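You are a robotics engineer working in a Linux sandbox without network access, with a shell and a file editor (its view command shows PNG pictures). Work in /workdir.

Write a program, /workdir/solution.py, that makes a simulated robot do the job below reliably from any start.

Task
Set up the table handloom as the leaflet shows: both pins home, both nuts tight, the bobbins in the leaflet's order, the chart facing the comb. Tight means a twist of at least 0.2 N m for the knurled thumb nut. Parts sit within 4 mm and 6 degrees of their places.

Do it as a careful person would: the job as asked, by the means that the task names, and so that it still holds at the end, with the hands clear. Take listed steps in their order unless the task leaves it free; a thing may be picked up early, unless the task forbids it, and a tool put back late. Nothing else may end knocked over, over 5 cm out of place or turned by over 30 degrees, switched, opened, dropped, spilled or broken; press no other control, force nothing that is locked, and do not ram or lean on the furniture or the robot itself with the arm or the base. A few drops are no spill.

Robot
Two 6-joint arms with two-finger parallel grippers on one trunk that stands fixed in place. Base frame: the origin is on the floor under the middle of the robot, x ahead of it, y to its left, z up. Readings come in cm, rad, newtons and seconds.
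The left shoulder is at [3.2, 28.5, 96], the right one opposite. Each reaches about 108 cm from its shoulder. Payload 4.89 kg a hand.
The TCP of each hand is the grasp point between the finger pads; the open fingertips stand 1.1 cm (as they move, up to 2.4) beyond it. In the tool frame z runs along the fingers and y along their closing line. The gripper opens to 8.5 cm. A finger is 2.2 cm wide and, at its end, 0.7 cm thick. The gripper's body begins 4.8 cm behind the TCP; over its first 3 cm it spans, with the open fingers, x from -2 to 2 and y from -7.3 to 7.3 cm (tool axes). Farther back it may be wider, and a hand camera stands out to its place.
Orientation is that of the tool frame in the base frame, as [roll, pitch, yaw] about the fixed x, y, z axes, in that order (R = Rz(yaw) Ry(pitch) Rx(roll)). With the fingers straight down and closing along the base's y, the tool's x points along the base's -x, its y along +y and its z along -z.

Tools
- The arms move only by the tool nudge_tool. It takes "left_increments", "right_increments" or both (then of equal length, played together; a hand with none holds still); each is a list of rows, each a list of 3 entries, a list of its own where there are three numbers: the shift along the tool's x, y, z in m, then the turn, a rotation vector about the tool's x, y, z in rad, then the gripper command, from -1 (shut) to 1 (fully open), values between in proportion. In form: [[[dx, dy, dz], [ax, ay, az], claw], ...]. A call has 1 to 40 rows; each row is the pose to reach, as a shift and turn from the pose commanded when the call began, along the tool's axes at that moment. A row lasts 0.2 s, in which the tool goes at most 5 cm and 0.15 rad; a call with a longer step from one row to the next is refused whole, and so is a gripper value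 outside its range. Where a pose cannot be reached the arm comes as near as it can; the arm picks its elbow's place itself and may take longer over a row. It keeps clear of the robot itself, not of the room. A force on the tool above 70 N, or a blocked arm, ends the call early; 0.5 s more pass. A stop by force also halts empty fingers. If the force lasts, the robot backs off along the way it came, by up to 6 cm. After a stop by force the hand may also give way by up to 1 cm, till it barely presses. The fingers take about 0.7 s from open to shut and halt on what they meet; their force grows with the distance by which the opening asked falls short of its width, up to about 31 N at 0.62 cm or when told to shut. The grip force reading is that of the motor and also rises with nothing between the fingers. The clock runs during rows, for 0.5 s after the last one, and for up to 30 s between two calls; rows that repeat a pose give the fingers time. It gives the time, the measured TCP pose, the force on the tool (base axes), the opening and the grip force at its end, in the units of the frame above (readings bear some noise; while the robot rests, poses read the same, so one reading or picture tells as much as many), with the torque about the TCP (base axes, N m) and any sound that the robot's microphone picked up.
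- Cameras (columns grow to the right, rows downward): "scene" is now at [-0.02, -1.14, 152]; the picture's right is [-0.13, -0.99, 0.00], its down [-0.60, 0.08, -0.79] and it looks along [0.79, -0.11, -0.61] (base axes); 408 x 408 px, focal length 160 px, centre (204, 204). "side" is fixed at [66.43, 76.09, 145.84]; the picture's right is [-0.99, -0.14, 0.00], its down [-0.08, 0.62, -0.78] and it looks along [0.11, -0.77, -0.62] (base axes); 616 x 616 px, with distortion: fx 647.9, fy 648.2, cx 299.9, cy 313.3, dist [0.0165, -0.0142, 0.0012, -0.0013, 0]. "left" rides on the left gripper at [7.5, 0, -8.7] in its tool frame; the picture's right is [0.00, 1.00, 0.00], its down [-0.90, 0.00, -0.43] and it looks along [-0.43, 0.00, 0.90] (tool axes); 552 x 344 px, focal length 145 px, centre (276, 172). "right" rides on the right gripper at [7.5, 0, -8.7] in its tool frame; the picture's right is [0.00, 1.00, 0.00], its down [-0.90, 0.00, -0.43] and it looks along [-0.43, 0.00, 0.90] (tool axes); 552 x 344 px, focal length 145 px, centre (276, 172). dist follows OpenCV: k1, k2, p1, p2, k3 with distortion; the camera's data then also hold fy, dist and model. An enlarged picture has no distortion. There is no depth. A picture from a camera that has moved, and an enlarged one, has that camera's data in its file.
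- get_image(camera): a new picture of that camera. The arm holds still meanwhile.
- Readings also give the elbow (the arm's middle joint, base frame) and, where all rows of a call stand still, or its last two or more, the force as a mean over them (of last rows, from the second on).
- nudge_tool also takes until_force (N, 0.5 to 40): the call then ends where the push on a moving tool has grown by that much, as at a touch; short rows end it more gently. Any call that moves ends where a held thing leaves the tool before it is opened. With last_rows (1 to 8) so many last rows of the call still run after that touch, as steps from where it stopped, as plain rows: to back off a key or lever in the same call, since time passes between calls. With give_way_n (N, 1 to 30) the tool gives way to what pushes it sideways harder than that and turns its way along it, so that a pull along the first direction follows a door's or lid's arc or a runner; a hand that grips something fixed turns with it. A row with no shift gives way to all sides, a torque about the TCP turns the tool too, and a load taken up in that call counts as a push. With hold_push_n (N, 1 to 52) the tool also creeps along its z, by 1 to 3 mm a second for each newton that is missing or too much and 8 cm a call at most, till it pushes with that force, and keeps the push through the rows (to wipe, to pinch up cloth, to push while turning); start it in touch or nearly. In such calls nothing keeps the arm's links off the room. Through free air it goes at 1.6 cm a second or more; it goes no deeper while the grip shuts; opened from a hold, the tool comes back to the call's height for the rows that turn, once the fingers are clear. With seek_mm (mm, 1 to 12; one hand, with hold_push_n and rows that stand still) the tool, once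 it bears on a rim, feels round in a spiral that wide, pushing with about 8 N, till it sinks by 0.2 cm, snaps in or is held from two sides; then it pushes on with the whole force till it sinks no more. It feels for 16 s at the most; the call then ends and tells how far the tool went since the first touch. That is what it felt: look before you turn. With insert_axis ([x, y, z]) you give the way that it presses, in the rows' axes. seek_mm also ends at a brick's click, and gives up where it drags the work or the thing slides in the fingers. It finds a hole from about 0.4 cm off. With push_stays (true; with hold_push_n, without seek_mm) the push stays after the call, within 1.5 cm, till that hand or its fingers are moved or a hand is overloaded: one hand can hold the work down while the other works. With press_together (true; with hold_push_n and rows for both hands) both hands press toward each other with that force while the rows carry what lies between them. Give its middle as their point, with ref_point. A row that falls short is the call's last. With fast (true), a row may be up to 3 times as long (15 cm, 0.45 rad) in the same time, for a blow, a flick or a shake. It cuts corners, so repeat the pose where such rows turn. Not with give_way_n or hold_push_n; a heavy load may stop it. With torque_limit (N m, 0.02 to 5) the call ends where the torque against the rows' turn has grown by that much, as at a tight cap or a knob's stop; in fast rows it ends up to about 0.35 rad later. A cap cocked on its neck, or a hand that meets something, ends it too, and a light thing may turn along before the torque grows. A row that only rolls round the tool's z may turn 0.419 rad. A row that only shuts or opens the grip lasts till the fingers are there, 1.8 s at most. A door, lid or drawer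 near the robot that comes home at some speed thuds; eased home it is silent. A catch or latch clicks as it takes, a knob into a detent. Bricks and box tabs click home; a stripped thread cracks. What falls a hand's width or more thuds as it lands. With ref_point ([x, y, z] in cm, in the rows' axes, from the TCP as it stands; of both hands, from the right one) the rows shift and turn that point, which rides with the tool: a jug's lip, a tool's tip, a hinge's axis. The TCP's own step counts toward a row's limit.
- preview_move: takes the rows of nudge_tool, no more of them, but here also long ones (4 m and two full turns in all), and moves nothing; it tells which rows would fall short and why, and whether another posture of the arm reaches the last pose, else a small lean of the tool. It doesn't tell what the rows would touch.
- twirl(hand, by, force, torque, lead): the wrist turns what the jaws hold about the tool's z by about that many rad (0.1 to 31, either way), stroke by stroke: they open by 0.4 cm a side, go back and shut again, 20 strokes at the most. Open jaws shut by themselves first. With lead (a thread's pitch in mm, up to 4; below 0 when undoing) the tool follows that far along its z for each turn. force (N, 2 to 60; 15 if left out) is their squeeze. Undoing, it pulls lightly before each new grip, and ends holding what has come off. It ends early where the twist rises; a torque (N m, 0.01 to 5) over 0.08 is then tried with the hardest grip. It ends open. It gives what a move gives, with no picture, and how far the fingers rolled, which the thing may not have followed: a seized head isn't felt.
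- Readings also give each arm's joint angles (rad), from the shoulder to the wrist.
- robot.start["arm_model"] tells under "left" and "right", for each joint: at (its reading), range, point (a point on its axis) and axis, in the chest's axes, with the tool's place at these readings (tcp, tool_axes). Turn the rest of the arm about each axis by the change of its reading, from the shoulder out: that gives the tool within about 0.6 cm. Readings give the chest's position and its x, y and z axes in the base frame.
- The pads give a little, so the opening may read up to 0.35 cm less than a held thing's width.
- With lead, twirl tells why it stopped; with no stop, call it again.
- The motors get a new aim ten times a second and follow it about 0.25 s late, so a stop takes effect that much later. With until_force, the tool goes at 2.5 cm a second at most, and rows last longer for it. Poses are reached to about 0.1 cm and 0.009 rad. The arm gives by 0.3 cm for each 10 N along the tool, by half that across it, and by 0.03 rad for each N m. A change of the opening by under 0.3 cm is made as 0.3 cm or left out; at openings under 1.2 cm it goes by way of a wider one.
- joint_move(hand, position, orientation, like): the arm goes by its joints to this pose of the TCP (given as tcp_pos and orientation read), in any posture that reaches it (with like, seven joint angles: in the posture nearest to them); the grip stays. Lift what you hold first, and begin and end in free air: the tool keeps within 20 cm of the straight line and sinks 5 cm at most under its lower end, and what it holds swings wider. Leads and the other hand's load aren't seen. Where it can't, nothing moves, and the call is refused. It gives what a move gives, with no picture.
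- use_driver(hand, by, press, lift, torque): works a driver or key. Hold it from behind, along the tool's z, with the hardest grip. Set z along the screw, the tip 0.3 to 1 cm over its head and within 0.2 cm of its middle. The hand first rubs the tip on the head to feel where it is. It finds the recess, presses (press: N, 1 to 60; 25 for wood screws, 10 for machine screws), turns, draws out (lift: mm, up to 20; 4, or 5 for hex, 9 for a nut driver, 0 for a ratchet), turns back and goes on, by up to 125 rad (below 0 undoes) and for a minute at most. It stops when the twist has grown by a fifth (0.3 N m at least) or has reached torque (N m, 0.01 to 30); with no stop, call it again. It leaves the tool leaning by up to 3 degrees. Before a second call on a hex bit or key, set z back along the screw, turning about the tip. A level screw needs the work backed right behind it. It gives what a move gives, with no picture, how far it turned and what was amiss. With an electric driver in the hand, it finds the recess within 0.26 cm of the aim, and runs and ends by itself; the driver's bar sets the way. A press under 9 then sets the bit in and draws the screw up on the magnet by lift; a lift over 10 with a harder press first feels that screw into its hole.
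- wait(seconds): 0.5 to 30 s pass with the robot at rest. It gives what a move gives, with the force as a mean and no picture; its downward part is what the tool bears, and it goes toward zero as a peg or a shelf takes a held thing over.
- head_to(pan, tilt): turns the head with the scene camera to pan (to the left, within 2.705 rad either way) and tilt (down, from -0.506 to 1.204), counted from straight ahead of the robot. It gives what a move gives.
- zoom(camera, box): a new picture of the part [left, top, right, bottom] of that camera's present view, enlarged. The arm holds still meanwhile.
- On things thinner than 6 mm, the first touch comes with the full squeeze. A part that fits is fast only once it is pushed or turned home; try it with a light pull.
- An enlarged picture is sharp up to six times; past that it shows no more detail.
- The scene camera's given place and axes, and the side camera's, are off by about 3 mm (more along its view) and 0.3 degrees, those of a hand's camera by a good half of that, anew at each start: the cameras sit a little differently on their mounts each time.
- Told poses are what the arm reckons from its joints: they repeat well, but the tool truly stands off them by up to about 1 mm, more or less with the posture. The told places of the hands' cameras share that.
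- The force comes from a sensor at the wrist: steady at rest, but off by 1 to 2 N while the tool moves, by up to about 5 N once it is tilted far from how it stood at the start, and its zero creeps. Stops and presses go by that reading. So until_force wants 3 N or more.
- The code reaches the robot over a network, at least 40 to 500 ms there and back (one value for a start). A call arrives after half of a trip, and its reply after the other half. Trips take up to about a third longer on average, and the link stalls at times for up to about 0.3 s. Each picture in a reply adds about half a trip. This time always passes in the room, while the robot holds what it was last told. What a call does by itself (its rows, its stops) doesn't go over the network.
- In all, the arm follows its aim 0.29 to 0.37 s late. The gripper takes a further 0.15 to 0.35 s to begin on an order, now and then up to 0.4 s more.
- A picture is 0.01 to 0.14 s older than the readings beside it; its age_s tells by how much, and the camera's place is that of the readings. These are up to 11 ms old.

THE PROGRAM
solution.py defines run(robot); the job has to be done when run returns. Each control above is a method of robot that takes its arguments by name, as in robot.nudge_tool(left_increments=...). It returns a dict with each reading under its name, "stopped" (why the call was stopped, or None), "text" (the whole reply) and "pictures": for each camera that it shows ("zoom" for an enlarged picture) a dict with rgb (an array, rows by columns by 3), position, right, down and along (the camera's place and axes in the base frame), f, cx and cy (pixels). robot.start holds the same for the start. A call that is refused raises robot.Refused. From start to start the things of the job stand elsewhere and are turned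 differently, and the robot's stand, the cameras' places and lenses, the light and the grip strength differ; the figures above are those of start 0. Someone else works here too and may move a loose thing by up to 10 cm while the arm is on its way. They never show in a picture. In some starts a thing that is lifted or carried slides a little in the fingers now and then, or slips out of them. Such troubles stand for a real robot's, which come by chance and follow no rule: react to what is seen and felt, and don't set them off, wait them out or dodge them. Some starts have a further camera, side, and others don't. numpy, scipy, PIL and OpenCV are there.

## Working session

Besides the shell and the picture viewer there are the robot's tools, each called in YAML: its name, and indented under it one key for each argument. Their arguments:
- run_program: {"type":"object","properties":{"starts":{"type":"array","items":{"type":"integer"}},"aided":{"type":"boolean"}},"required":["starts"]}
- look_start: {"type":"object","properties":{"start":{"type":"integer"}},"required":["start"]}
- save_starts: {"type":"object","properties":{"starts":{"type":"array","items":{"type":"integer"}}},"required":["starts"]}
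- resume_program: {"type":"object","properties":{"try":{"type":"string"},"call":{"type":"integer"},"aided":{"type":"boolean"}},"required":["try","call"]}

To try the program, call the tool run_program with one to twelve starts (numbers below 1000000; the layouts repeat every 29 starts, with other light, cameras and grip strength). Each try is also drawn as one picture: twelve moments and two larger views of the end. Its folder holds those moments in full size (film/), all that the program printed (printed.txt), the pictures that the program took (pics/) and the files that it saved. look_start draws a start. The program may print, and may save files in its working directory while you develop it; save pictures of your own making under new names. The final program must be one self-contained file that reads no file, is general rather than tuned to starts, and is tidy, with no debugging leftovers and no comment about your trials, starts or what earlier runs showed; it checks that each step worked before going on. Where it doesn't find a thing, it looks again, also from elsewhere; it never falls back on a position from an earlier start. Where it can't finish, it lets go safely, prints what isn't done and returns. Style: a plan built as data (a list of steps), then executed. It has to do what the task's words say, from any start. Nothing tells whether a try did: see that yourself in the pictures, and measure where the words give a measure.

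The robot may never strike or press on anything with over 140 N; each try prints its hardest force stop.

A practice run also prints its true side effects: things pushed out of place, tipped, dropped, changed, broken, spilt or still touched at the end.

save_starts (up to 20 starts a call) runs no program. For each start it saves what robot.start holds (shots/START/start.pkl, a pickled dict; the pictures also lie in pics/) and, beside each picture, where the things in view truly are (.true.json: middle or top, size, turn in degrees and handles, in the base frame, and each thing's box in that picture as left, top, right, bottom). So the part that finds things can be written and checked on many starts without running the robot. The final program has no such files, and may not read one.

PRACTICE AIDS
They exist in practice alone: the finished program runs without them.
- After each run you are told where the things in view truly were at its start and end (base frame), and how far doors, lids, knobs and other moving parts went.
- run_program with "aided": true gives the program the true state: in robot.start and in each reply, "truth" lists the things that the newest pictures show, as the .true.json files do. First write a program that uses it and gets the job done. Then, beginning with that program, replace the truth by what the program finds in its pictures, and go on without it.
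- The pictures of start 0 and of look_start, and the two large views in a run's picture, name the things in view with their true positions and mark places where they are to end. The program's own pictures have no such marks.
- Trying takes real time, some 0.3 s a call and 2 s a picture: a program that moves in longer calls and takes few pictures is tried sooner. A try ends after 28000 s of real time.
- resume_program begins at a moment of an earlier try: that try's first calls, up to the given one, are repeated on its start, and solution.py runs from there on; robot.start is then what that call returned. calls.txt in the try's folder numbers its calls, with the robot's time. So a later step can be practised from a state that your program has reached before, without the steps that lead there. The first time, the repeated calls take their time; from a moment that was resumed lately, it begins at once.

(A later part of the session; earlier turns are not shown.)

```bash
cd /workdir; cat src/c_vision.py src/d_arm.py
```

```text
# ---------------------------------------------------------------- pictures and model fitting
# A spread is the doubt in a pose: three shifts (cm) and three turns (degrees), in the axes of its anchor.

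ON_TABLE = (0.6, 0.6, 0.08, 0.3, 0.3, 3)
ON_LOOM = (0.06, 0.06, 0.04, 0.5, 0.5, 0.7)
IN_HAND = (0.15, 0.05, 0.15, 0.4, 0.8, 0.5)
SLID = (0.6, 0.05, 0.6, 0.5, 6, 0.5)
STANDING = (0.3, 0.3, 0.1, 0.12, 0.12, 0.5)
FLAT = (0.6, 0.6, 0.003, 0.01, 0.01, 3)
ASTRAY = (0.6, 0.6, 0.6, 4, 4, 4)
LEVEL = (0.6, 0.6, 0.6, 0.3, 0.3, 4)
HAND_CAMERA = (0.2, 0.2, 0.2, 0.2, 0.2, 0.2)
CALIBRATED = (0.001, 0.001, 0.001, 0.15, 0.15, 0.1)
HEAD_CAMERA = (0.4, 0.4, 0.6, 0.35, 0.35, 0.35)
FAINT, DIRECTIONS = 0.3, 10


def astray(kind):
    """The spread for a thing that may lie anyhow; a small one shows its tilt too poorly, and is taken as level."""
    return LEVEL if kind.shape.reach < 3 else ASTRAY


class Body:
    """A pose that fitting may move; it rides on its anchor, if it has one."""

    def __init__(self, pose, spread=ASTRAY, shape=None, name='', kind=None):
        self.shape, self.name, self.kind = shape, name, kind
        self.support, self.shown, self.colour, self.way_in = 0.0, 0.0, None, (3 * Z,)
        self.put(pose, spread)

    @property
    def frame(self):
        return self.anchor.pose if self.anchor else np.eye(4)

    @property
    def pose(self):
        return self.frame @ self.local

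    @property
    def middle(self):
        return carry(self.pose, self.shape.middle)

    def put(self, pose, spread, anchor=None, pivot=None):
        self.anchor, self.spread = anchor, np.r_[spread[:3], np.radians(spread[3:])]
        self.pivot = pivot if pivot is not None else self.shape.middle if self.shape else np.zeros(3)
        self.local = self.prior = inverse(self.frame) @ pose

    def chain(self):
        return [self] + (self.anchor.chain() if self.anchor else [])

    def drift(self):
        return np.r_[carry(self.local, self.pivot) - carry(self.prior, self.pivot),
                     to_twist(self.local @ inverse(self.prior))[3:]]

    def follow(self):
        """Lets the expected pose of a loose thing follow it along the table, at the same height and tilt."""
        x, y, _, _, _, yaw = self.drift()
        pivot = carry(self.prior, self.pivot)
        self.prior = shift(*pivot + (x, y, 0)) @ turn(Z, math.degrees(yaw)) @ shift(*-pivot) @ self.prior

    def nudge(self, twist):
        pivot = carry(self.local, self.pivot)
        self.local = shift(*pivot) @ from_twist(twist) @ shift(*-pivot) @ self.local


def told_pose(picture):
    axes = np.column_stack([picture['right'], picture['down'], picture['along']])
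    return rigid(picture['position'], Rotation.from_matrix(axes).as_matrix())


def joined(tiles, axis):
    """Pictures set edge to edge, each as bright as the one before."""
    whole = np.float32(tiles[0])
    for tile in map(np.float32, tiles[1:]):
        gain = np.median((whole.take(-1, axis) + 10) / (tile.take(0, axis) + 10))
        whole = np.concatenate([whole, gain * tile], axis)
    return whole


class Camera:
    """A camera on the head or on a hand; its mount is how it truly sits against its told place."""

    def __init__(self, robot, name, spread, carrier=None):
        picture = robot.start['pictures'][name]
        self.robot, self.name, self.focal = robot, name, picture['f']
        self.size = np.array(np.shape(picture['rgb'])[1::-1])
        self.place, self.mount = Body(np.eye(4)), Body(np.eye(4), spread)
        self.place.put(told_pose(picture), spread, carrier)

    def picture(self, points, zoom=1):
        """The part of the view that holds these points, in as many tiles as it takes to enlarge it by zoom."""
        local = carry(inverse(self.place.pose), points)
        pixels = np.clip(self.focal * local[:, :2] / np.maximum(local[:, 2:], 1) + self.size / 2, 0, self.size)
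        span = np.ptp(pixels, axis=0)
        tile = self.size * np.clip((span / self.size).max(), 1 / 6, 1 / zoom)
        columns, rows = counts = np.ceil(span / tile - 0.05).astype(int).clip(1)
        corner = np.clip(pixels.min(0) + (span - counts * tile) / 2, 0, self.size - counts * tile)
        corners = [corner + tile * (column, row) for row in range(rows) for column in range(columns)]
        tiles = [self.robot.zoom(camera=self.name, box=np.r_[at, at + tile].tolist())['pictures']['zoom'] for at in corners]
        strips = [joined([each['rgb'] for each in tiles[row * columns:][:columns]], 1) for row in range(rows)]
        return dict(tiles[0], rgb=joined(strips, 0))


class View:
    """A picture, its camera's mount, and the robot's own limbs as they stood in it."""

    def __init__(self, picture, mount, limbs):
        self.told, self.mount, self.limbs = told_pose(picture), mount, limbs
        self.focal, self.centre = picture['f'], np.array([picture['cx'], picture['cy']]) - 0.5
        self.tone = cv2.GaussianBlur(np.sqrt(picture['rgb'] + 6), (0, 0), 0.8)
        self.size = np.array(self.tone.shape[1::-1])

    @property
    def pose(self):
        return self.told @ self.mount.pose

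    def project(self, points):
        pose = self.pose
        local = (points - pose[:3, 3]) @ pose[:3, :3]
        return self.focal * local[..., :2] / np.maximum(local[..., 2:], 0.5) + self.centre

    def inside(self, pixels, border=3):
        return ((pixels > border) & (pixels < self.size - 1 - border)).all(-1)

    def sample(self, pixels):
        grid = pixels.reshape(len(pixels), -1, 2).astype(np.float32)
        values = cv2.remap(self.tone, grid, None, cv2.INTER_LINEAR, borderMode=cv2.BORDER_REPLICATE)
        return values.reshape(pixels.shape[:-1] + (-1,))

    def uncovered(self, points, others):
        free = self.inside(self.project(points))
        for shape, pose in self.limbs + [(other.shape, other.pose) for other in others]:
            back = inverse(pose)
            free[free] = ~shape.hides(carry(back, points[free]), carry(back, self.pose[:3, 3]))
        return free

    def outline(self, shape, pose):
        """The shape's edge points (own frame) that face the camera, and their normals in the picture."""
        eye = self.pose[:3, 3]
        points, directions = shape.outline(carry(inverse(pose), eye))
        step = self.project(carry(pose, points + 0.01 * directions)) - self.project(carry(pose, points))
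        keep = np.linalg.norm(step, axis=1) * np.linalg.norm(carry(pose, points) - eye, axis=1) > 0.002 * self.focal
        return points[keep], unit(step[keep])[:, ::-1] * (1, -1)

    def edges_near(self, pixels, normals, span):
        """Offsets along each normal (pixels) and strengths of the four clearest edges within the span."""
        steps = np.arange(-math.ceil(span) - 2, math.ceil(span) + 3)
        line = pixels[:, None] + steps[None, :, None] * normals[:, None]
        beside = normals[:, None, ::-1] * (1, -1)
        profile = sum(self.sample(line + offset * beside) for offset in (-1.5, 0, 1.5)) / 3
        slope = np.linalg.norm(profile[:, 2:] - profile[:, :-2], axis=2) / 2
        before, middle, after = slope[:, :-2], slope[:, 1:-1], slope[:, 2:]
        peaks = np.where((middle >= before) & (middle > after), middle, 0)
        offsets = steps[2:-2] + 0.5 * (before - after) / np.minimum(before - 2 * middle + after, -1e-6)
        best = np.argsort(-peaks, axis=1)[:, :4]
        return np.take_along_axis(offsets, best, 1), np.take_along_axis(peaks, best, 1)


def rarity(normals):
    """Weights that let a thing's few short edges count beside its many long ones."""
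    return 1 / (((normals @ normals.T) ** 8).sum(1) + 8)


class Sighting:
    """The edges of one thing in one view, matched to edges of the picture."""

    def __init__(self, view, thing, others):
        self.view, self.thing = view, thing
        points, normals = view.outline(thing.shape, thing.pose)
        keep = view.uncovered(carry(thing.pose, points), [other for other in others if other is not thing])
        self.points, self.normals = points[keep], normals[keep]
        self.scale = view.focal / np.linalg.norm(carry(thing.pose, self.points) - view.pose[:3, 3], axis=1)

    def match(self, slack):
        self.pixels = self.view.project(carry(self.thing.pose, self.points))
        self.width = np.maximum(slack * self.scale, 1.0)
        self.offsets, strength = self.view.edges_near(self.pixels, self.normals, min(2.5 * self.width.max(), 60))
        self.trust = strength ** 2 / (strength ** 2 + FAINT ** 2)

    def misses(self):
        """For each edge point: how far the picture's edge lies off (pixels) and how well it fits."""
        moved = ((self.view.project(carry(self.thing.pose, self.points)) - self.pixels) * self.normals).sum(1)
        miss = self.offsets - moved[:, None]
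        weight = self.trust * np.exp(-0.5 * (miss / self.width[:, None]) ** 2)
        share = weight ** 2 / (np.sum(weight ** 2, axis=1, keepdims=True) + 1e-12)
        return (share * miss).sum(1), weight.max(1)

    def slopes(self, free):
        """How the edge points move along their normals for a twist of each free body."""
        camera, points = self.view.pose, carry(self.thing.pose, self.points)
        local = carry(inverse(camera), points)
        lateral = (self.normals * local[:, :2]).sum(1) / local[:, 2]
        pull = self.view.focal / local[:, 2:] * np.column_stack([self.normals, -lateral]) @ camera[:3, :3].T
        movers = [(body, 1, body.frame, carry(body.pose, body.pivot)) for body in self.thing.chain()]
        slopes = np.zeros((len(points), len(free), 6))
        for body, sign, frame, pivot in movers + [(self.view.mount, -1, self.view.told, carry(camera, self.view.mount.pivot))]:
            if body in free:
                slopes[:, free.index(body)] = sign * np.hstack([pull @ frame[:3, :3],
                                                                np.cross(points - pivot, pull) @ frame[:3, :3]])
        return slopes.reshape(len(points), -1)


def adjust(free, seen, views, others, slacks=(0.3, 0.15, 0.08, 0.04)):
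    """Moves the free bodies till the edges of the seen things lie on those of the pictures.

    Of each seen thing, shown then tells how much is in view, and support what share of that the pictures bear out."""
    for body in free:
        if body.shape and not body.anchor:
            body.follow()
    stiffness = np.concatenate([body.spread for body in free]) ** -2
    for stage, slack in enumerate(slacks):
        if stage % 2 == 0:
            sightings = [Sighting(view, thing, others) for thing in seen for view in views]
            sightings = [sighting for sighting in sightings if len(sighting.points)]
        for sighting in sightings:
            sighting.match(slack)
        for _ in range(4):
            matrix, vector = np.diag(stiffness), -stiffness * np.concatenate([body.drift() for body in free])
            for sighting in sightings:
                (miss, weight), slopes = sighting.misses(), sighting.slopes(free)
                weighted = slopes.T * weight / ((0.1 * sighting.scale) ** 2 + 2)
                matrix, vector = matrix + weighted @ slopes, vector + weighted @ miss
            for body, twist in zip(free, np.linalg.solve(matrix, vector).reshape(-1, 6)):
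                body.nudge(twist)
    for thing in seen:
        own = [(rarity(each.normals), each.misses()[1]) for each in sightings if each.thing is thing]
        thing.shown = sum(share.sum() for share, _ in own)
        thing.support = sum(share @ weight for share, weight in own) / (thing.shown + 0.2)
    return sightings


class EdgeMap:
    """For each direction, how much more than by chance an edge runs within reach (pixels) of each place of a view."""

    def __init__(self, view, reach, known):
        self.view, self.pool = view, max(1, round(reach / 1.5))
        unexplained = np.ones(view.tone.shape[:2], np.float32)
        for thing in known:
            cv2.fillConvexPoly(unexplained, cv2.convexHull(np.int32(view.project(carry(thing.pose, thing.shape.skin)))), 0.3)
        gx, gy = (cv2.Sobel(view.tone, cv2.CV_32F, *order, scale=1 / 8) for order in ((1, 0), (0, 1)))
        cosine, sine = (gx * gx - gy * gy).sum(2), 2 * (gx * gy).sum(2)
        power = np.hypot(cosine, sine)
        layers, window = [], np.ones((2 * round(reach) + 1,) * 2, np.uint8)
        for angle in np.arange(DIRECTIONS) * 2 * math.pi / DIRECTIONS:
            hit = np.maximum(2 * (cosine * math.cos(angle) + sine * math.sin(angle)) - power, 0) / (power + FAINT ** 2)
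            hit = cv2.dilate(hit, window)[::self.pool, ::self.pool]
            layers.append(np.pad((hit - cv2.blur(hit, (21, 21))) * unexplained[::self.pool, ::self.pool], 1))
        self.height, self.layers = len(layers[0]), np.vstack(layers)

    def echo(self, shape, pose, offsets):
        """How well the shape's edges are borne out when it is shifted from the pose by each offset."""
        points, normals = self.view.outline(shape, pose)
        weights = np.cumsum(rarity(normals[::3]).repeat(3)[:len(normals)])
        chosen = np.searchsorted(weights, (np.arange(48) + 0.5) / 48 * weights[-1])
        layer = np.round(np.arctan2(normals[chosen, 1], normals[chosen, 0]) / math.pi * DIRECTIONS) % DIRECTIONS
        back = inverse(self.view.pose)
        x, y, depth = np.float32(carry(back @ pose, points[chosen]).T[:, :, None]) + np.float32(back[:3, :3] @ offsets.T)[:, None]
        scale, (cx, cy) = self.view.focal / self.pool / np.maximum(depth, 1), np.float32(self.view.centre / self.pool + 1)
        rows = np.clip(scale * y + cy, 0, self.height - 1) + np.float32(self.height * layer[:, None])
        return cv2.remap(self.layers, scale * x + cx, rows, cv2.INTER_NEAREST).mean(0)


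def ways_to_lie(kind, rests, yaws, step):
    """The poses that differ by more than step, each with the thing's middle over the origin and its foot at zero."""
    poses, marks = [], np.full((1, len(kind.keys), 3), 1e3)
    keys = np.array([carry(twin, kind.keys) for twin in kind.twins])
    for rest in rests:
        rest = shift(*-carry(rest, kind.shape.middle)[:2], -carry(rest, kind.shape.skin)[:, 2].min()) @ rest
        for pose in (turn(Z, yaw) @ rest for yaw in yaws):
            if np.linalg.norm(carry(pose, keys)[:, None] - marks, axis=-1).max(-1).min() > step:
                poses.append(pose)
                marks = np.vstack([marks, carry(pose, keys[:1])])
    return poses


def likely_poses(kind, poses, low, high, step, views, known, count):
    """Of these poses, shifted all over the box from low to high, the count that the views bear out best."""
    middle = (low + high) / 2
    maps = [EdgeMap(view, 0.5 + 0.55 * step * view.focal / np.linalg.norm(middle - view.pose[:3, 3]), known)
            for view in views]
    tiles = [np.array_split(np.arange(start, end, step), math.ceil((end - start) / 32)) for start, end in zip(low[:2], high)]
    heights = np.linspace(low[2], high[2], 1 + round((high[2] - low[2]) / 0.7))
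    ranked = []
    for xs, ys in itertools.product(*tiles):
        places = np.stack(np.meshgrid(xs, ys, heights), -1).reshape(-1, 3)
        centre = places.mean(0)
        for pose in poses:
            score = sum(each.echo(kind.shape, shift(*centre) @ pose, places - centre) for each in maps)
            for _ in range(count):
                best = score.argmax()
                ranked.append((score[best], shift(*places[best]) @ pose))
                score[np.abs(places[:, :2] - places[best, :2]).max(1) < 1.5] = -np.inf
    found = []
    for _, pose in sorted(ranked, key=lambda pair: -pair[0]):
        if len(found) < count and all(misplacement(kind, pose, other) > 2 for other in found):
            found.append(pose)
    return found


# ---------------------------------------------------------------- the arms

DOWN = rigid(axes=np.diag([-1.0, 1.0, -1.0]))
LENS = rigid((7.5, 0, -8.7), np.array([[0, -0.902, -0.431], [1, 0, 0], [0, -0.431, 0.902]]))
UPPER_ARM, FOREARM, WRIST_ASIDE, WRIST_LINK, HAND_LENGTH = 42.5, 39.2, 13.4, 10.0, 24.2
Posture = namedtuple('Posture', 'elbow pitch sway roll forearm wrist')


def tool_axes(yaw=0.0, lean=0.0):
    """Fingers down with the camera toward the robot, then leant to point ahead and turned to the left."""
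    return turn(Z, yaw) @ turn(Y, -lean) @ DOWN


@functools.cache
def hand_shape(gap):
    half, tip, crank = gap / 2, fingertip(gap), 0.8 * (1 - gap / WIDEST) - 0.12
    knee = np.array([3.7, -8.4]) + 3.17 * np.array([math.cos(crank), math.sin(crank)])
    pad = [(half, tip), (half + 0.7, tip), (half + 0.7, tip - 3.75), (half, tip - 3.75)]
    backing = [(half + 0.7, tip - 0.4), (half + 1.25, tip - 0.8), (half + 1.3, tip - 3.75), (half + 0.7, tip - 3.75)]
    linkage = [(half + 0.1, tip - 3.75), (half + 1.4, tip - 3.7), (half + 3.2, tip - 4.7), knee + (0.1, 0.3),
               knee - (0.1, 0.6), (3, -9.5), (0.6, -7.8)]
    shape = Shape(0.3).box((-1.9, 1.9), (-3.9, 3.9), (-10, -4.8), False)
    for side, (wide, outline) in itertools.product((-1, 1), ((1.1, pad), (0.75, backing), (1.95, linkage))):
        shape.slab((-wide, wide), [(side * y, z) for y, z in outline], False)
    shape.solid(carry(LENS, list(itertools.product((-1.5, 1.5), (-1.5, 1.5), (-2.8, -0.6)))), False)
    shape.box((3.5, 7), (-1, 1), (-12.5, -9.6), False).box((-5.5, -3), (-2.2, 2.2), (-12.4, -8), False)
    shape.spacing = 1.0
    return shape.round(0 * Z, Z, [(-20, 3.9), (-8.5, 3.9)]).round(0 * Z, Z, [(-31, 5), (-20, 4.5)]).finish()


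def pads_shape():
    """The edges of the wide open finger pads that the hand's own camera sees."""
    shape = Shape(0.1).box((-1.9, 1.9), (-3.9, 3.9), (-10, -4.8), False)
    for inner, outer in ((4.27, 4.87), (-4.27, -4.87)):
        shape.line((-1.1, inner, -1.4), (-1.1, inner, 0.95))
        shape.line((-0.95, inner, 1.1), (0.95, inner, 1.1))
        shape.line((1.1, 1.02 * inner, 1.2), (1.1, 0.98 * outer, 1.2))
        shape.line((1.1, outer, 0.6), (1.1, outer, 1.1))
    return shape.finish()


FOREARM_SHAPE = Shape(2).round(0 * Z, Z, [(-6, 6.5), (FOREARM + 4, 5)]).finish()
WRIST_SHAPE = (Shape(2).round(0 * Z, Z, [(-WRIST_LINK - 6, 5), (0, 5)])
               .round(-WRIST_LINK * Z, Y, [(-WRIST_ASIDE - 5, 5), (0, 5)]).finish())


class Arm:
    """One arm: its readings, its reach, its moves and its camera."""

    def __init__(self, robot, name, side):
        self.robot, self.name, self.side = robot, name, side
        self.root = np.array([6.0, 42.0 * side, 96.0])
        self.hand, self.load, self.claw, self.grasp = Body(np.eye(4)), None, 1.0, 0.0
        self.read(robot.start)
        self.camera = Camera(robot, name, HAND_CAMERA, self.hand)

    @property
    def pose(self):
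        return self.hand.local

    @property
    def grip(self):
        return Grip(inverse(self.load.local), self.gap, 0.0)

    @property
    def has_dropped(self):
        return self.load is not None and self.gap < 0.4 * self.grasp

    def read(self, reply):
        axes = Rotation.from_euler('xyz', reply[f'{self.name}_orientation']).as_matrix()
        self.hand.local = rigid(reply[f'{self.name}_tcp_pos'], axes)
        self.gap = float(np.clip(reply[f'{self.name}_finger_gap'], 0, WIDEST))
        self.stopped = reply.get('stopped')
        return reply

    def posture(self, tool):
        """The elbow-up posture that gives a tool pose, or None if it lies too near a limit."""
        centre = tool[:3, 3] - HAND_LENGTH * tool[:3, 2] - self.root
        radius = math.hypot(centre[0], centre[1])
        if radius < 2 * WRIST_ASIDE:
            return None
        bearing = math.atan2(centre[1], centre[0]) + self.side * math.asin(WRIST_ASIDE / radius)
        plane = np.array([[math.cos(bearing), math.sin(bearing), 0], [-math.sin(bearing), math.cos(bearing), 0], Z])
        (out, _, up), axes = plane @ centre, plane @ tool[:3, :3]
        slant = math.atan2(-axes[2, 2], axes[0, 2]) % (2 * math.pi)
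        link = np.array([math.sin(slant), 0, math.cos(slant)])
        out, up = out - WRIST_LINK * link[0], up - WRIST_LINK * link[2]
        elbow = math.acos(np.clip((out ** 2 + up ** 2 - UPPER_ARM ** 2 - FOREARM ** 2) / (2 * UPPER_ARM * FOREARM), -1, 1))
        lift = math.atan2(out, up) - math.atan2(FOREARM * math.sin(elbow), UPPER_ARM + FOREARM * math.cos(elbow))
        pitch = (lift + elbow + math.pi - slant) % (2 * math.pi) - math.pi / 2
        sway, roll = math.asin(np.clip(axes[1, 2], -1, 1)), self.side * math.atan2(-link @ axes[:, 1], -link @ axes[:, 0])
        if not (0.28 < elbow < 2.6 and -0.9 < pitch < 3.6 and abs(sway) < 1.25 and abs(roll) < 2.9):
            return None
        frame = rigid(self.root, plane.T)
        forearm = frame @ shift(UPPER_ARM * math.sin(lift), 0, UPPER_ARM * math.cos(lift)) @ turn(Y, math.degrees(lift + elbow))
        across = -self.side * Y
        wrist = frame @ rigid(plane @ centre, np.column_stack([np.cross(across, link), across, link]))
        return Posture(elbow, pitch, sway, roll, forearm, wrist)

    def limbs(self, tool=None, gap=None):
        """The shapes and poses of the hand, wrist and forearm."""
        tool = self.pose if tool is None else tool
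        posture = self.posture(tool)
        links = [(WRIST_SHAPE, posture.wrist), (FOREARM_SHAPE, posture.forearm)] if posture else []
        return [(hand_shape(round(5 * (self.gap if gap is None else gap)) / 5), tool)] + links

    def move(self, waypoints, pace=4.0, rest=0, **options):
        """Goes through tool poses, easing in and out of each, at most pace cm a row."""
        poses, base = [], self.pose
        for start, end in itertools.pairwise([base] + list(waypoints)):
            distance, angle = gap_between(start, end)
            count = math.ceil(1.5 * max(distance / pace, angle / 7.5, 0.1))
            poses += [blend(start, end, share ** 2 * (3 - 2 * share)) for share in np.arange(1, count + 1) / count]
        poses += poses[-1:] * rest
        while poses:
            twists = [to_twist(inverse(base) @ pose) for pose in poses[:40]]
            twists = list(itertools.takewhile(lambda twist: np.linalg.norm(twist[3:]) < 2.8, twists))
            rows = [[(twist[:3] / 100).tolist(), twist[3:].tolist(), self.claw] for twist in twists]
            reply = self.read(self.robot.nudge_tool(**{f'{self.name}_increments': rows}, **options))
            base, poses = poses[len(rows) - 1], [] if self.stopped else poses[len(rows):]
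        if self.has_dropped:
            raise Trouble(f'the {self.load.name} slipped out of the fingers')
        return reply

    def set_gap(self, gap):
        self.claw = min(2 * gap / WIDEST - 1, 1.0)
        self.move([self.pose], rest=3)

    def twirl(self, angle, torque, lead):
        """Screws the thing between the fingers in by one stroke; gives the angle (rad) that they rolled."""
        reply = self.read(self.robot.twirl(hand=self.name, by=angle, torque=torque, lead=lead))
        self.claw = 2 * self.gap / WIDEST - 1
        return reply['fingers rolled']
```

```bash
cd /workdir; cat src/e_bench.py src/f_survey.py
```

```text
# ---------------------------------------------------------------- the bench: what is where, and ways through it

TABLE_TOP = 74.0
OPENING, SNUG, AMPLE, CROSSING, SWEEP = 1.4, 0.6, 0.6, 15, 57
BACK_OFF, LOOK_OFF = shift(z=-3), shift(-2.5, 0, -6)
EASY_AIM = tool_axes(lean=15)[:3, 2]
CUBE = np.array(list(itertools.product((-1, 1), repeat=3)))
ROOM_SHAPE = Shape(50).box((30, 160), (-110, 110), (-8, 0), False).box((106, 160), (-110, 110), (50, 90), False).finish()


def cheapest(options, surcharge):
    """Of (cost, option) pairs, the one whose cost and surcharge together are about the least."""
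    best = (math.inf, None)
    for cost, option in sorted(options, key=lambda pair: pair[0]):
        if cost + 0.15 >= best[0]:
            break
        best = min(best, (cost + surcharge(option), option), key=lambda pair: pair[0])
    return best


def stand_off(arm, tool):
    """Where the hand waits and looks before it closes in; nearer to the shoulder if the arm is too short."""
    poses = [shift(*pull * unit(arm.root - tool[:3, 3])) @ tool @ LOOK_OFF for pull in (0, 2, 4)]
    return next(filter(arm.posture, poses), poses[-1])


def stride(start, end):
    distance, angle = gap_between(start, end)
    return math.hypot(distance, angle / 5)


def gates(arm, tool):
    """Poses above a tool pose, drawn back toward the shoulder, and leant or turned for a longer reach."""
    outward = unit((tool[:3, 3] - arm.root) * (1, 1, 0))
    axes = rigid(axes=tool[:3, :3])
    leanings = [axes, turn(np.cross(outward, Z), 20) @ axes, tool_axes(heading(outward), 25)]
    return [tool @ shift(z=-back) for back in (6, 14)] + [
        shift(*tool[:3, 3] + rise * Z - pull * outward) @ leaning
        for rise, pull, leaning in itertools.product((5, 11, 18, 26), (0, 12), leanings)]


class Bench:
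    """The two arms and everything that has been found on the table."""

    def __init__(self, robot):
        self.robot = robot
        self.arms = [Arm(robot, 'left', 1), Arm(robot, 'right', -1)]
        self.head = Camera(robot, 'scene', HEAD_CAMERA)
        self.surroundings = Body(shift(z=TABLE_TOP), shape=ROOM_SHAPE, name='table and shelf')
        self.things, self.lost, self.tried, self.loom, self.wanted, self.achieved = [], [], [], {}, None, set()

    @property
    def base(self):
        return self.loom['base']

    def all(self, kind):
        return [thing for thing in self.things if thing.kind is kind]

    def spare(self, kind):
        return [thing for thing in self.all(kind) if thing not in self.loom.values()]

    def lose(self, thing):
        """Notes that a thing is not where it was thought to be."""
        self.things.remove(thing)
        self.loom = {name: part for name, part in self.loom.items() if part is not thing or name == 'base'}
        self.lost.append(thing)

    def other(self, arm):
        return self.arms[arm is self.arms[0]]

    def holder(self, part):
        return next((arm for arm in self.arms if arm.load is part), None)

    def obstacles(self, part=None):
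        return [(thing.shape, thing.pose) for thing in [self.surroundings] + self.things if thing is not part]

    @staticmethod
    def room(movers, obstacles, enough):
        for shape, pose in movers:
            back = inverse(pose)
            for other, place in obstacles:
                enough = shape.room(other, back @ place, enough)
        return enough

    def route(self, arm, target, margin):
        """The shortest clear way to a tool pose through gates above both ends, or None.

        The room that is asked for grows to the margin with the distance from the ends."""
        ends, obstacles = [arm.pose, target], self.obstacles(arm.load) + self.other(arm).limbs()

        def is_free(tool):
            load = [(arm.load.shape, tool @ arm.load.local)] if arm.load else []
            need = min(margin, 0.25 * min(gap_between(tool, end)[0] for end in ends) - 0.15)
            return self.room(arm.limbs(tool) + load, obstacles, need) >= need

        def is_clear(start, end):
            tools = [blend(start, end, share) for share in np.linspace(0, 1, 2 + int(stride(start, end) / 1.5))]
            postures = [arm.posture(tool) for tool in tools[1:]]
            return (all(postures) and all(abs(one.roll - two.roll) < 1 for one, two in itertools.pairwise(postures))
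                    and all(map(is_free, tools[:0:-4])) and all(map(is_free, tools[1:])))

        nodes = ends + [gate for end in ends for gate in gates(arm, end) if arm.posture(gate) and is_free(gate)]
        queue, routes = [(0.0, 0.0, 0, 0)], {}
        while queue and 1 not in routes:
            _, spent, node, before = heapq.heappop(queue)
            if node not in routes and (node == 0 or is_clear(nodes[before], nodes[node])):
                routes[node] = routes[before] + [nodes[node]] if node else []
                for onward in set(range(len(nodes))) - set(routes):
                    cost = spent + stride(nodes[node], nodes[onward]) + 3
                    heapq.heappush(queue, (cost + 1.5 * stride(nodes[onward], target), cost, onward, node))
        return routes.get(1)

    def travel(self, arm, target):
        if stride(arm.pose, target) < 0.2:
            return
        route = self.route(arm, target, 1.8) or self.route(arm, target, 0.7)
        if not route:
            raise Trouble(f'the {arm.name} hand has no clear way')
        arm.move(route)
        if not arm.stopped and gap_between(arm.pose, target)[0] > 0.25:
            arm.move([target], pace=1.0)
        if gap_between(arm.pose, target)[0] > 0.6:
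            raise Trouble(f'the {arm.name} hand did not arrive ({arm.stopped})')

    def lookout(self, arm):
        """Where an idle hand waits, with its camera on the loom."""
        x, y = self.base.pose[:2, 3]
        return shift(x - 17, y + 40 * arm.side, TABLE_TOP + 32) @ turn(X, -30 * arm.side) @ tool_axes(lean=15)

    def park(self, arm):
        if gap_between(arm.pose, self.lookout(arm))[0] > 3:
            self.travel(arm, self.lookout(arm))

    def limbs(self):
        return [limb for arm in self.arms for limb in arm.limbs()]

    def look(self, arm, regions):
        """Pictures of each region by the working hand's camera."""
        return [View(arm.camera.picture(region), arm.camera.mount, self.limbs()) for region in regions]

    def watch(self, arm, region):
        """Pictures of a region by the idle hand's camera and the head's, with mounts that a fit may shift."""
        return [View(camera.picture(region), Body(camera.mount.pose, HAND_CAMERA), self.limbs())
                for camera in (self.other(arm).camera, self.head)]


def around(points, margin):
    return (np.reshape(points, (-1, 1, 3)) + margin * CUBE).reshape(-1, 3)


def extent(thing, margin):
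    return around(carry(thing.pose, thing.shape.middle + CUBE * (thing.shape.high - thing.shape.middle)), margin)


class Stop:
    """A pose in which a part is taken or left, and the offsets by which it comes there.

    A part that is to be screwed on wants a plumb hand that can roll either way from the loom's y."""

    def __init__(self, bench, part, pose, way=(3 * Z,), opening=OPENING, screwed=False, blockers=()):
        self.bench, self.part, self.pose, self.way, self.opening = bench, part, pose, way, opening
        self.screwed, self.blockers, self.known = screwed, list(blockers), {}
        self.poses = pose @ np.array(spins(Z, 180) if screwed else part.kind.twins)

    def awkwardness(self, grip):
        """For each way round that the part may lie, how far the tool is from hanging easily."""
        tools = self.poses @ grip.pose
        lean = np.arccos(np.clip(tools[:, :3, 2] @ EASY_AIM, -1, 1))
        return np.where(self.screwed & (tools[:, 2, 2] > -0.995), np.inf, (lean / 0.7) ** 2 + 0.4 * (1 + tools[:, 0, 0]))

    def hindrance(self, arm, grip, pose):
        """What speaks against a grip here: little room, a strained arm, and having been tried in vain before."""
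        tool, opened = pose @ grip.pose, min(grip.width + self.opening, WIDEST)
        stations = [(at, opened, [(self.part.shape, pose)]) for at in (tool, tool @ BACK_OFF, stand_off(arm, tool))]
        stations += [(shift(*offset) @ tool, grip.width, []) for offset in [0 * Z, *self.way]]
        postures = [arm.posture(station[0]) for station in stations]
        postures += [arm.posture(tool @ BACK_OFF @ turn(Z, roll)) for roll in (-SWEEP, SWEEP) if self.screwed]
        if not all(postures) or arm.side * (self.bench.base.middle[1] - tool[1, 3]) > CROSSING:
            return math.inf
        obstacles, room = self.bench.obstacles(self.part) + self.blockers, AMPLE
        for station, gap, part in stations:
            room = self.bench.room(arm.limbs(station, gap), obstacles + part, room)
            if room < 0.1:
                return math.inf
        strain = max(2 * max(0.8 - posture.elbow, 0) + 2 * max(abs(posture.sway) - 0.8, 0) + max(abs(posture.roll) - 2.2, 0)
                     for posture in postures)
        return 2 * (AMPLE - room) + strain + 0.7 * sum(stride(tool, other) < 2.5 for other in self.bench.tried)

    def best(self, arm, grip):
        """The cost of this grip here, and the part's pose that goes with it."""
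        key = (arm.name, grip.pose.tobytes())
            self.known[key] = cheapest(zip(self.awkwardness(grip), self.poses), lambda pose: self.hindrance(arm, grip, pose))


def best_hold(holds, stops):
    """Of (arm, grip) pairs, the easiest one that serves at all these stops, or None."""
    def surcharge(hold):
        total = 0.0
        for stop in stops:
            total += stop.best(*hold)[0] - stop.awkwardness(hold[1]).min() if total < math.inf else 0
        return total

    return cheapest([(hold[1].cost + sum(stop.awkwardness(hold[1]).min() for stop in stops), hold) for hold in holds],
                    surcharge)[1]


# ---------------------------------------------------------------- finding the kit and reading the leaflet

FIXTURES = (BASE, HOLDER, RACK, LEAFLET)
PARTS = ((UPRIGHT, 2, HOLDER), (CHART, 1, HOLDER), (COMB, 1, HOLDER), (BOBBIN, 6, HOLDER), (PIN, 2, HOLDER),
         (NUT, 2, HOLDER), (RAIL, 1, RACK), (BEAM, 2, RACK), (ROD, 2, RACK))
TABLE_LOW, TABLE_HIGH = np.array([55, -65, TABLE_TOP]), np.array([126, 60, TABLE_TOP])
OVERLOOKS = ((78, 27, 0, 10), (70, 38, -25, 20), (82, 18, 20, 15))
COARSE, WIDE = (0.6, 0.3, 0.15, 0.08), (0.8, 0.5, 0.3, 0.15, 0.08, 0.06)
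SURE, DOUBTFUL = 0.45, 0.3


def overlook(arm, number):
    x, y, yaw, lean = OVERLOOKS[number]
    return shift(x, y * arm.side, TABLE_TOP + 36) @ tool_axes(yaw * arm.side, lean)


def calibrate(bench):
    """Finds how each hand's camera sits on its mount by where it sees the open fingers, against two backgrounds."""
    for arm in bench.arms:
        pads, mount, views = Body(np.eye(4), shape=pads_shape()), arm.camera.mount, []
        for tool in (arm.pose, overlook(arm, 0)):
            bench.travel(arm, tool)
            views.append(View(arm.camera.picture(around(carry(arm.pose, pads.shape.edges[:, :3]), 0.7)), mount, []))
            views[-1].told = inverse(arm.pose) @ views[-1].told
        adjust([mount], [pads], views, [], (0.3, 0.2, 0.15, 0.08, 0.06, 0.04))
        if pads.support > DOUBTFUL:
            mount.put(mount.pose, CALIBRATED, pivot=carry(inverse(LENS), Z))
        else:
            mount.put(np.eye(4), HAND_CAMERA)
    bench.achieved.add('calibrated')


def overview(bench, number):
    """Pictures of the whole table from both hands, held high over it, and from the head."""
    for arm in bench.arms:
        bench.travel(arm, overlook(arm, number))
    shots = [(arm.camera, 3, [(x, y * arm.side, TABLE_TOP) for x in (56, 102) for y in (-12, 62)]) for arm in bench.arms]
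    shots.append((bench.head, 4, [(x, y, TABLE_TOP + z) for x, z in ((62, 0), (120, 26)) for y in (-52, 48)]))
    return [View(camera.picture(region, zoom), camera.mount, bench.limbs()) for camera, zoom, region in shots]


def fitted(bench, kind, poses, spread, views):
    """Things of a kind fitted from these first guesses, the best borne out first."""
    things = [Body(pose, spread, kind.shape, kind.name, kind) for pose in poses]
    for thing in things:
        adjust([thing], [thing], views, bench.things, COARSE)
    return sorted(things, key=lambda thing: 0.06 * (thing.pose[2, 2] < 0.9) - thing.support)


def check_stock(bench, views):
    """Fits the loose things anew, and gives up for lost those that the pictures do not bear out."""
    for thing in [thing for thing in bench.things if not thing.anchor]:
        adjust([thing], [each for each in bench.things if thing in each.chain()], views, bench.things, COARSE)
        if thing.support < (DOUBTFUL if thing.shown > 0.5 else 0.4 * thing.shown):
            bench.lose(thing)


def find_fixtures(bench, views):
    """Finds the base, the trays and the leaflet, which all face the robot, and sets the cameras roughly by them."""
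    found = []
    for kind in FIXTURES:
        if not bench.all(kind):
            poses = ways_to_lie(kind, kind.rests, range(-125, -54), 1.0)
            guesses = likely_poses(kind, poses, TABLE_LOW, TABLE_HIGH, 1.0, views, bench.things, 6)
            found.append(fitted(bench, kind, guesses, FLAT, views)[0])
            bench.things.append(found[-1])
    if found:
        mounts = [] if 'aligned' in bench.achieved else [view.mount for view in views]
        adjust(found + mounts, found, views, bench.things, WIDE)
    bench.things = [thing for thing in bench.things if thing not in found or thing.support > DOUBTFUL]
    for base in set(bench.all(BASE)) & set(found):
        base.put(base.pose, STANDING)
        bench.loom['base'] = base
        for part in set(bench.loom.values()) - {base}:
            part.anchor = base


def guesses_for(bench, kind, tray, count, views):
    """Batches of poses in which a missing part may be, the likeliest batch first."""
    up = PLATE_TOP * Z
    boxes = [(thing.middle - 14, thing.middle + 14, 0 * Z, up) for thing in bench.lost if thing.kind is kind]
    for tray in bench.all(tray):
        if tray.kind is HOLDER:
            yield [tray.pose @ shift(x, y, TRAY_FLOOR) for name, x, y in POCKETS if name == kind.name], ON_TABLE
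            boxes.append((tray.middle - 16, tray.middle + 16, TRAY_FLOOR * Z, TRAY_FLOOR * Z))
        else:
            boxes.append((tray.middle - (16, 32, 0), tray.middle + (16, 20, 0), 0 * Z, TRAY_RIM * Z))
    step = 0.7 if kind.shape.reach > 10 else 0.45
    known = [thing for thing in bench.things if thing.kind not in (BASE, HOLDER, RACK)]
    for low, high, foot, top in boxes + [(TABLE_LOW, TABLE_HIGH, 0 * Z, up)]:
        low, high = (np.clip(corner, TABLE_LOW, TABLE_HIGH) for corner in (low, high))
        poses = ways_to_lie(kind, kind.rests, range(360), step)
        yield likely_poses(kind, poses, low + foot, high + top, step, views, known, count + 6), astray(kind) if any(top - foot) else ON_TABLE


def stands_free(bench, part):
    others = [(thing.shape, thing.pose) for thing in bench.things if thing.kind not in (HOLDER, RACK)]
    return bench.room([(part.shape, part.pose)], others, 0) > -0.25


def hue(view, points, others):
    """The colour that a view shows at those of the points that nothing covers: two tints and a lightness."""
    points = points[view.uncovered(points, others)]
    if len(points) < 8:
        return np.full(3, np.nan)
    red, green, blue = np.log(np.median(view.sample(view.project(points)), axis=0))
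    return np.array([red - green, green - blue, 0.4 * (red + green + blue) / 3])


def ring(radius):
    return [radius * carry(spin, X) for spin in spins(Z, 20)]


def turn_print_out(chart, views):
    """Turns the chart's model round if the pictures show its print on the other side."""
    def facing(view):
        return unit(chart.middle - view.pose[:3, 3]) @ chart.pose[:3, 1]

    view = max(views, key=lambda each: abs(facing(each)))
    field = carry(chart.pose, [(x, 0, z) for x in np.arange(-2.5, 3, 0.5) for z in np.arange(3, 9, 0.5)])
    red, green, _ = np.log(view.sample(view.project(field)).T)
    if (np.std(red - green) > 0.1) != (facing(view) > 0):
        chart.put(chart.pose @ turn(Z, 180), ON_TABLE)


def find_parts(bench, views):
    for kind, count, tray in PARTS:
        batches = guesses_for(bench, kind, tray, count, views)
        while len(bench.all(kind)) < count and (batch := next(batches, None)):
            for part in fitted(bench, kind, *batch, views):
                if len(bench.all(kind)) < count and part.support > SURE and stands_free(bench, part):
                    if kind is CHART:
                        turn_print_out(part, views)
                    if kind is BOBBIN:
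                        wool = carry(part.pose, [point + height * Z for point in ring(0.8) for height in (1.5, 2.5, 3.5)])
                        part.colour = np.nanmedian([hue(view, wool, bench.things) for view in views], axis=0)
                    if kind is not BOBBIN or np.isfinite(part.colour).all():
                        bench.things.append(part)


def read_leaflet(bench):
    """Reads the colours of the six bobbins, from left to right, off the leaflet's view from above."""
    leaflet, = bench.all(LEAFLET)
    panel = around(carry(leaflet.pose, [on_plan(14 * a, 8 * b) for a, b in SQUARE]), 0.8)
    others, readings = [thing for thing in bench.things if thing is not leaflet], []
    for camera in [arm.camera for arm in bench.arms] + [bench.head]:
        view, copy = View(camera.picture(panel), camera.mount, bench.limbs()), Body(leaflet.pose, STANDING, leaflet.shape)
        adjust([copy], [copy], [view], others, COARSE)
        dots = [carry(copy.pose, [on_plan(peg + x, y) for x, y, _ in ring(0.85)]) for peg in PEG_XS]
        reading = np.array([hue(view, dot, others) for dot in dots])
        if copy.support > SURE and np.isfinite(reading).all():
            readings.append(reading)
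    if readings:
        bench.wanted = np.median(readings, axis=0)


def bobbin_for(bench, peg):
    """The loose bobbin, if there is one, whose colour the leaflet shows on this peg."""
    if bench.wanted is None or not bench.spare(BOBBIN):
        return []
    seen = np.array([bobbin.colour for bobbin in bench.spare(BOBBIN)])
    cast = np.mean([bobbin.colour for bobbin in bench.all(BOBBIN)], axis=0) - bench.wanted.mean(0)
    pegs = [each for each in range(len(PEG_XS)) if f'bobbin {each + 1}' not in bench.loom]
    rows, columns = linear_sum_assignment(((seen - cast - bench.wanted[pegs, None]) ** 2).sum(2))
    return [bench.spare(BOBBIN)[column] for row, column in zip(rows, columns) if pegs[row] == peg]


def align_cameras(bench, views):
    """Turns the three cameras on their mounts till they agree on all that was found."""
    seen = [thing for thing in bench.things if thing.kind not in (HOLDER, RACK, LEAFLET)]
    adjust(seen + [view.mount for view in views], seen, views, bench.things, (0.3, 0.2, 0.15, 0.08, 0.06, 0.04))
    bench.achieved.add('aligned')


def missing(bench):
    counts = [(kind, 1) for kind in (BASE, LEAFLET)] + [(kind, count) for kind, count, _ in PARTS]
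    return [kind.name for kind, count in counts if len(bench.all(kind)) < count]


def take_stock(bench):
    """Looks over the table, from one place after another, till nothing is missing."""
    for arm in bench.arms:
        if arm.has_dropped:
            arm.load.put(arm.load.pose, ASTRAY)
            bench.lose(arm.load)
            arm.load = None
    for number in range(len(OVERLOOKS)):
        views = overview(bench, number)
        check_stock(bench, views)
        find_fixtures(bench, views)
        find_parts(bench, views)
        if 'aligned' not in bench.achieved and bench.all(BASE):
            align_cameras(bench, views)
        if bench.wanted is None and bench.all(LEAFLET):
            read_leaflet(bench)
        if not missing(bench) and bench.wanted is not None:
            bench.lost = []
            break
    if not bench.all(BASE):
        raise Trouble('the base is nowhere to be seen')
    bench.achieved.add('surveyed')
```

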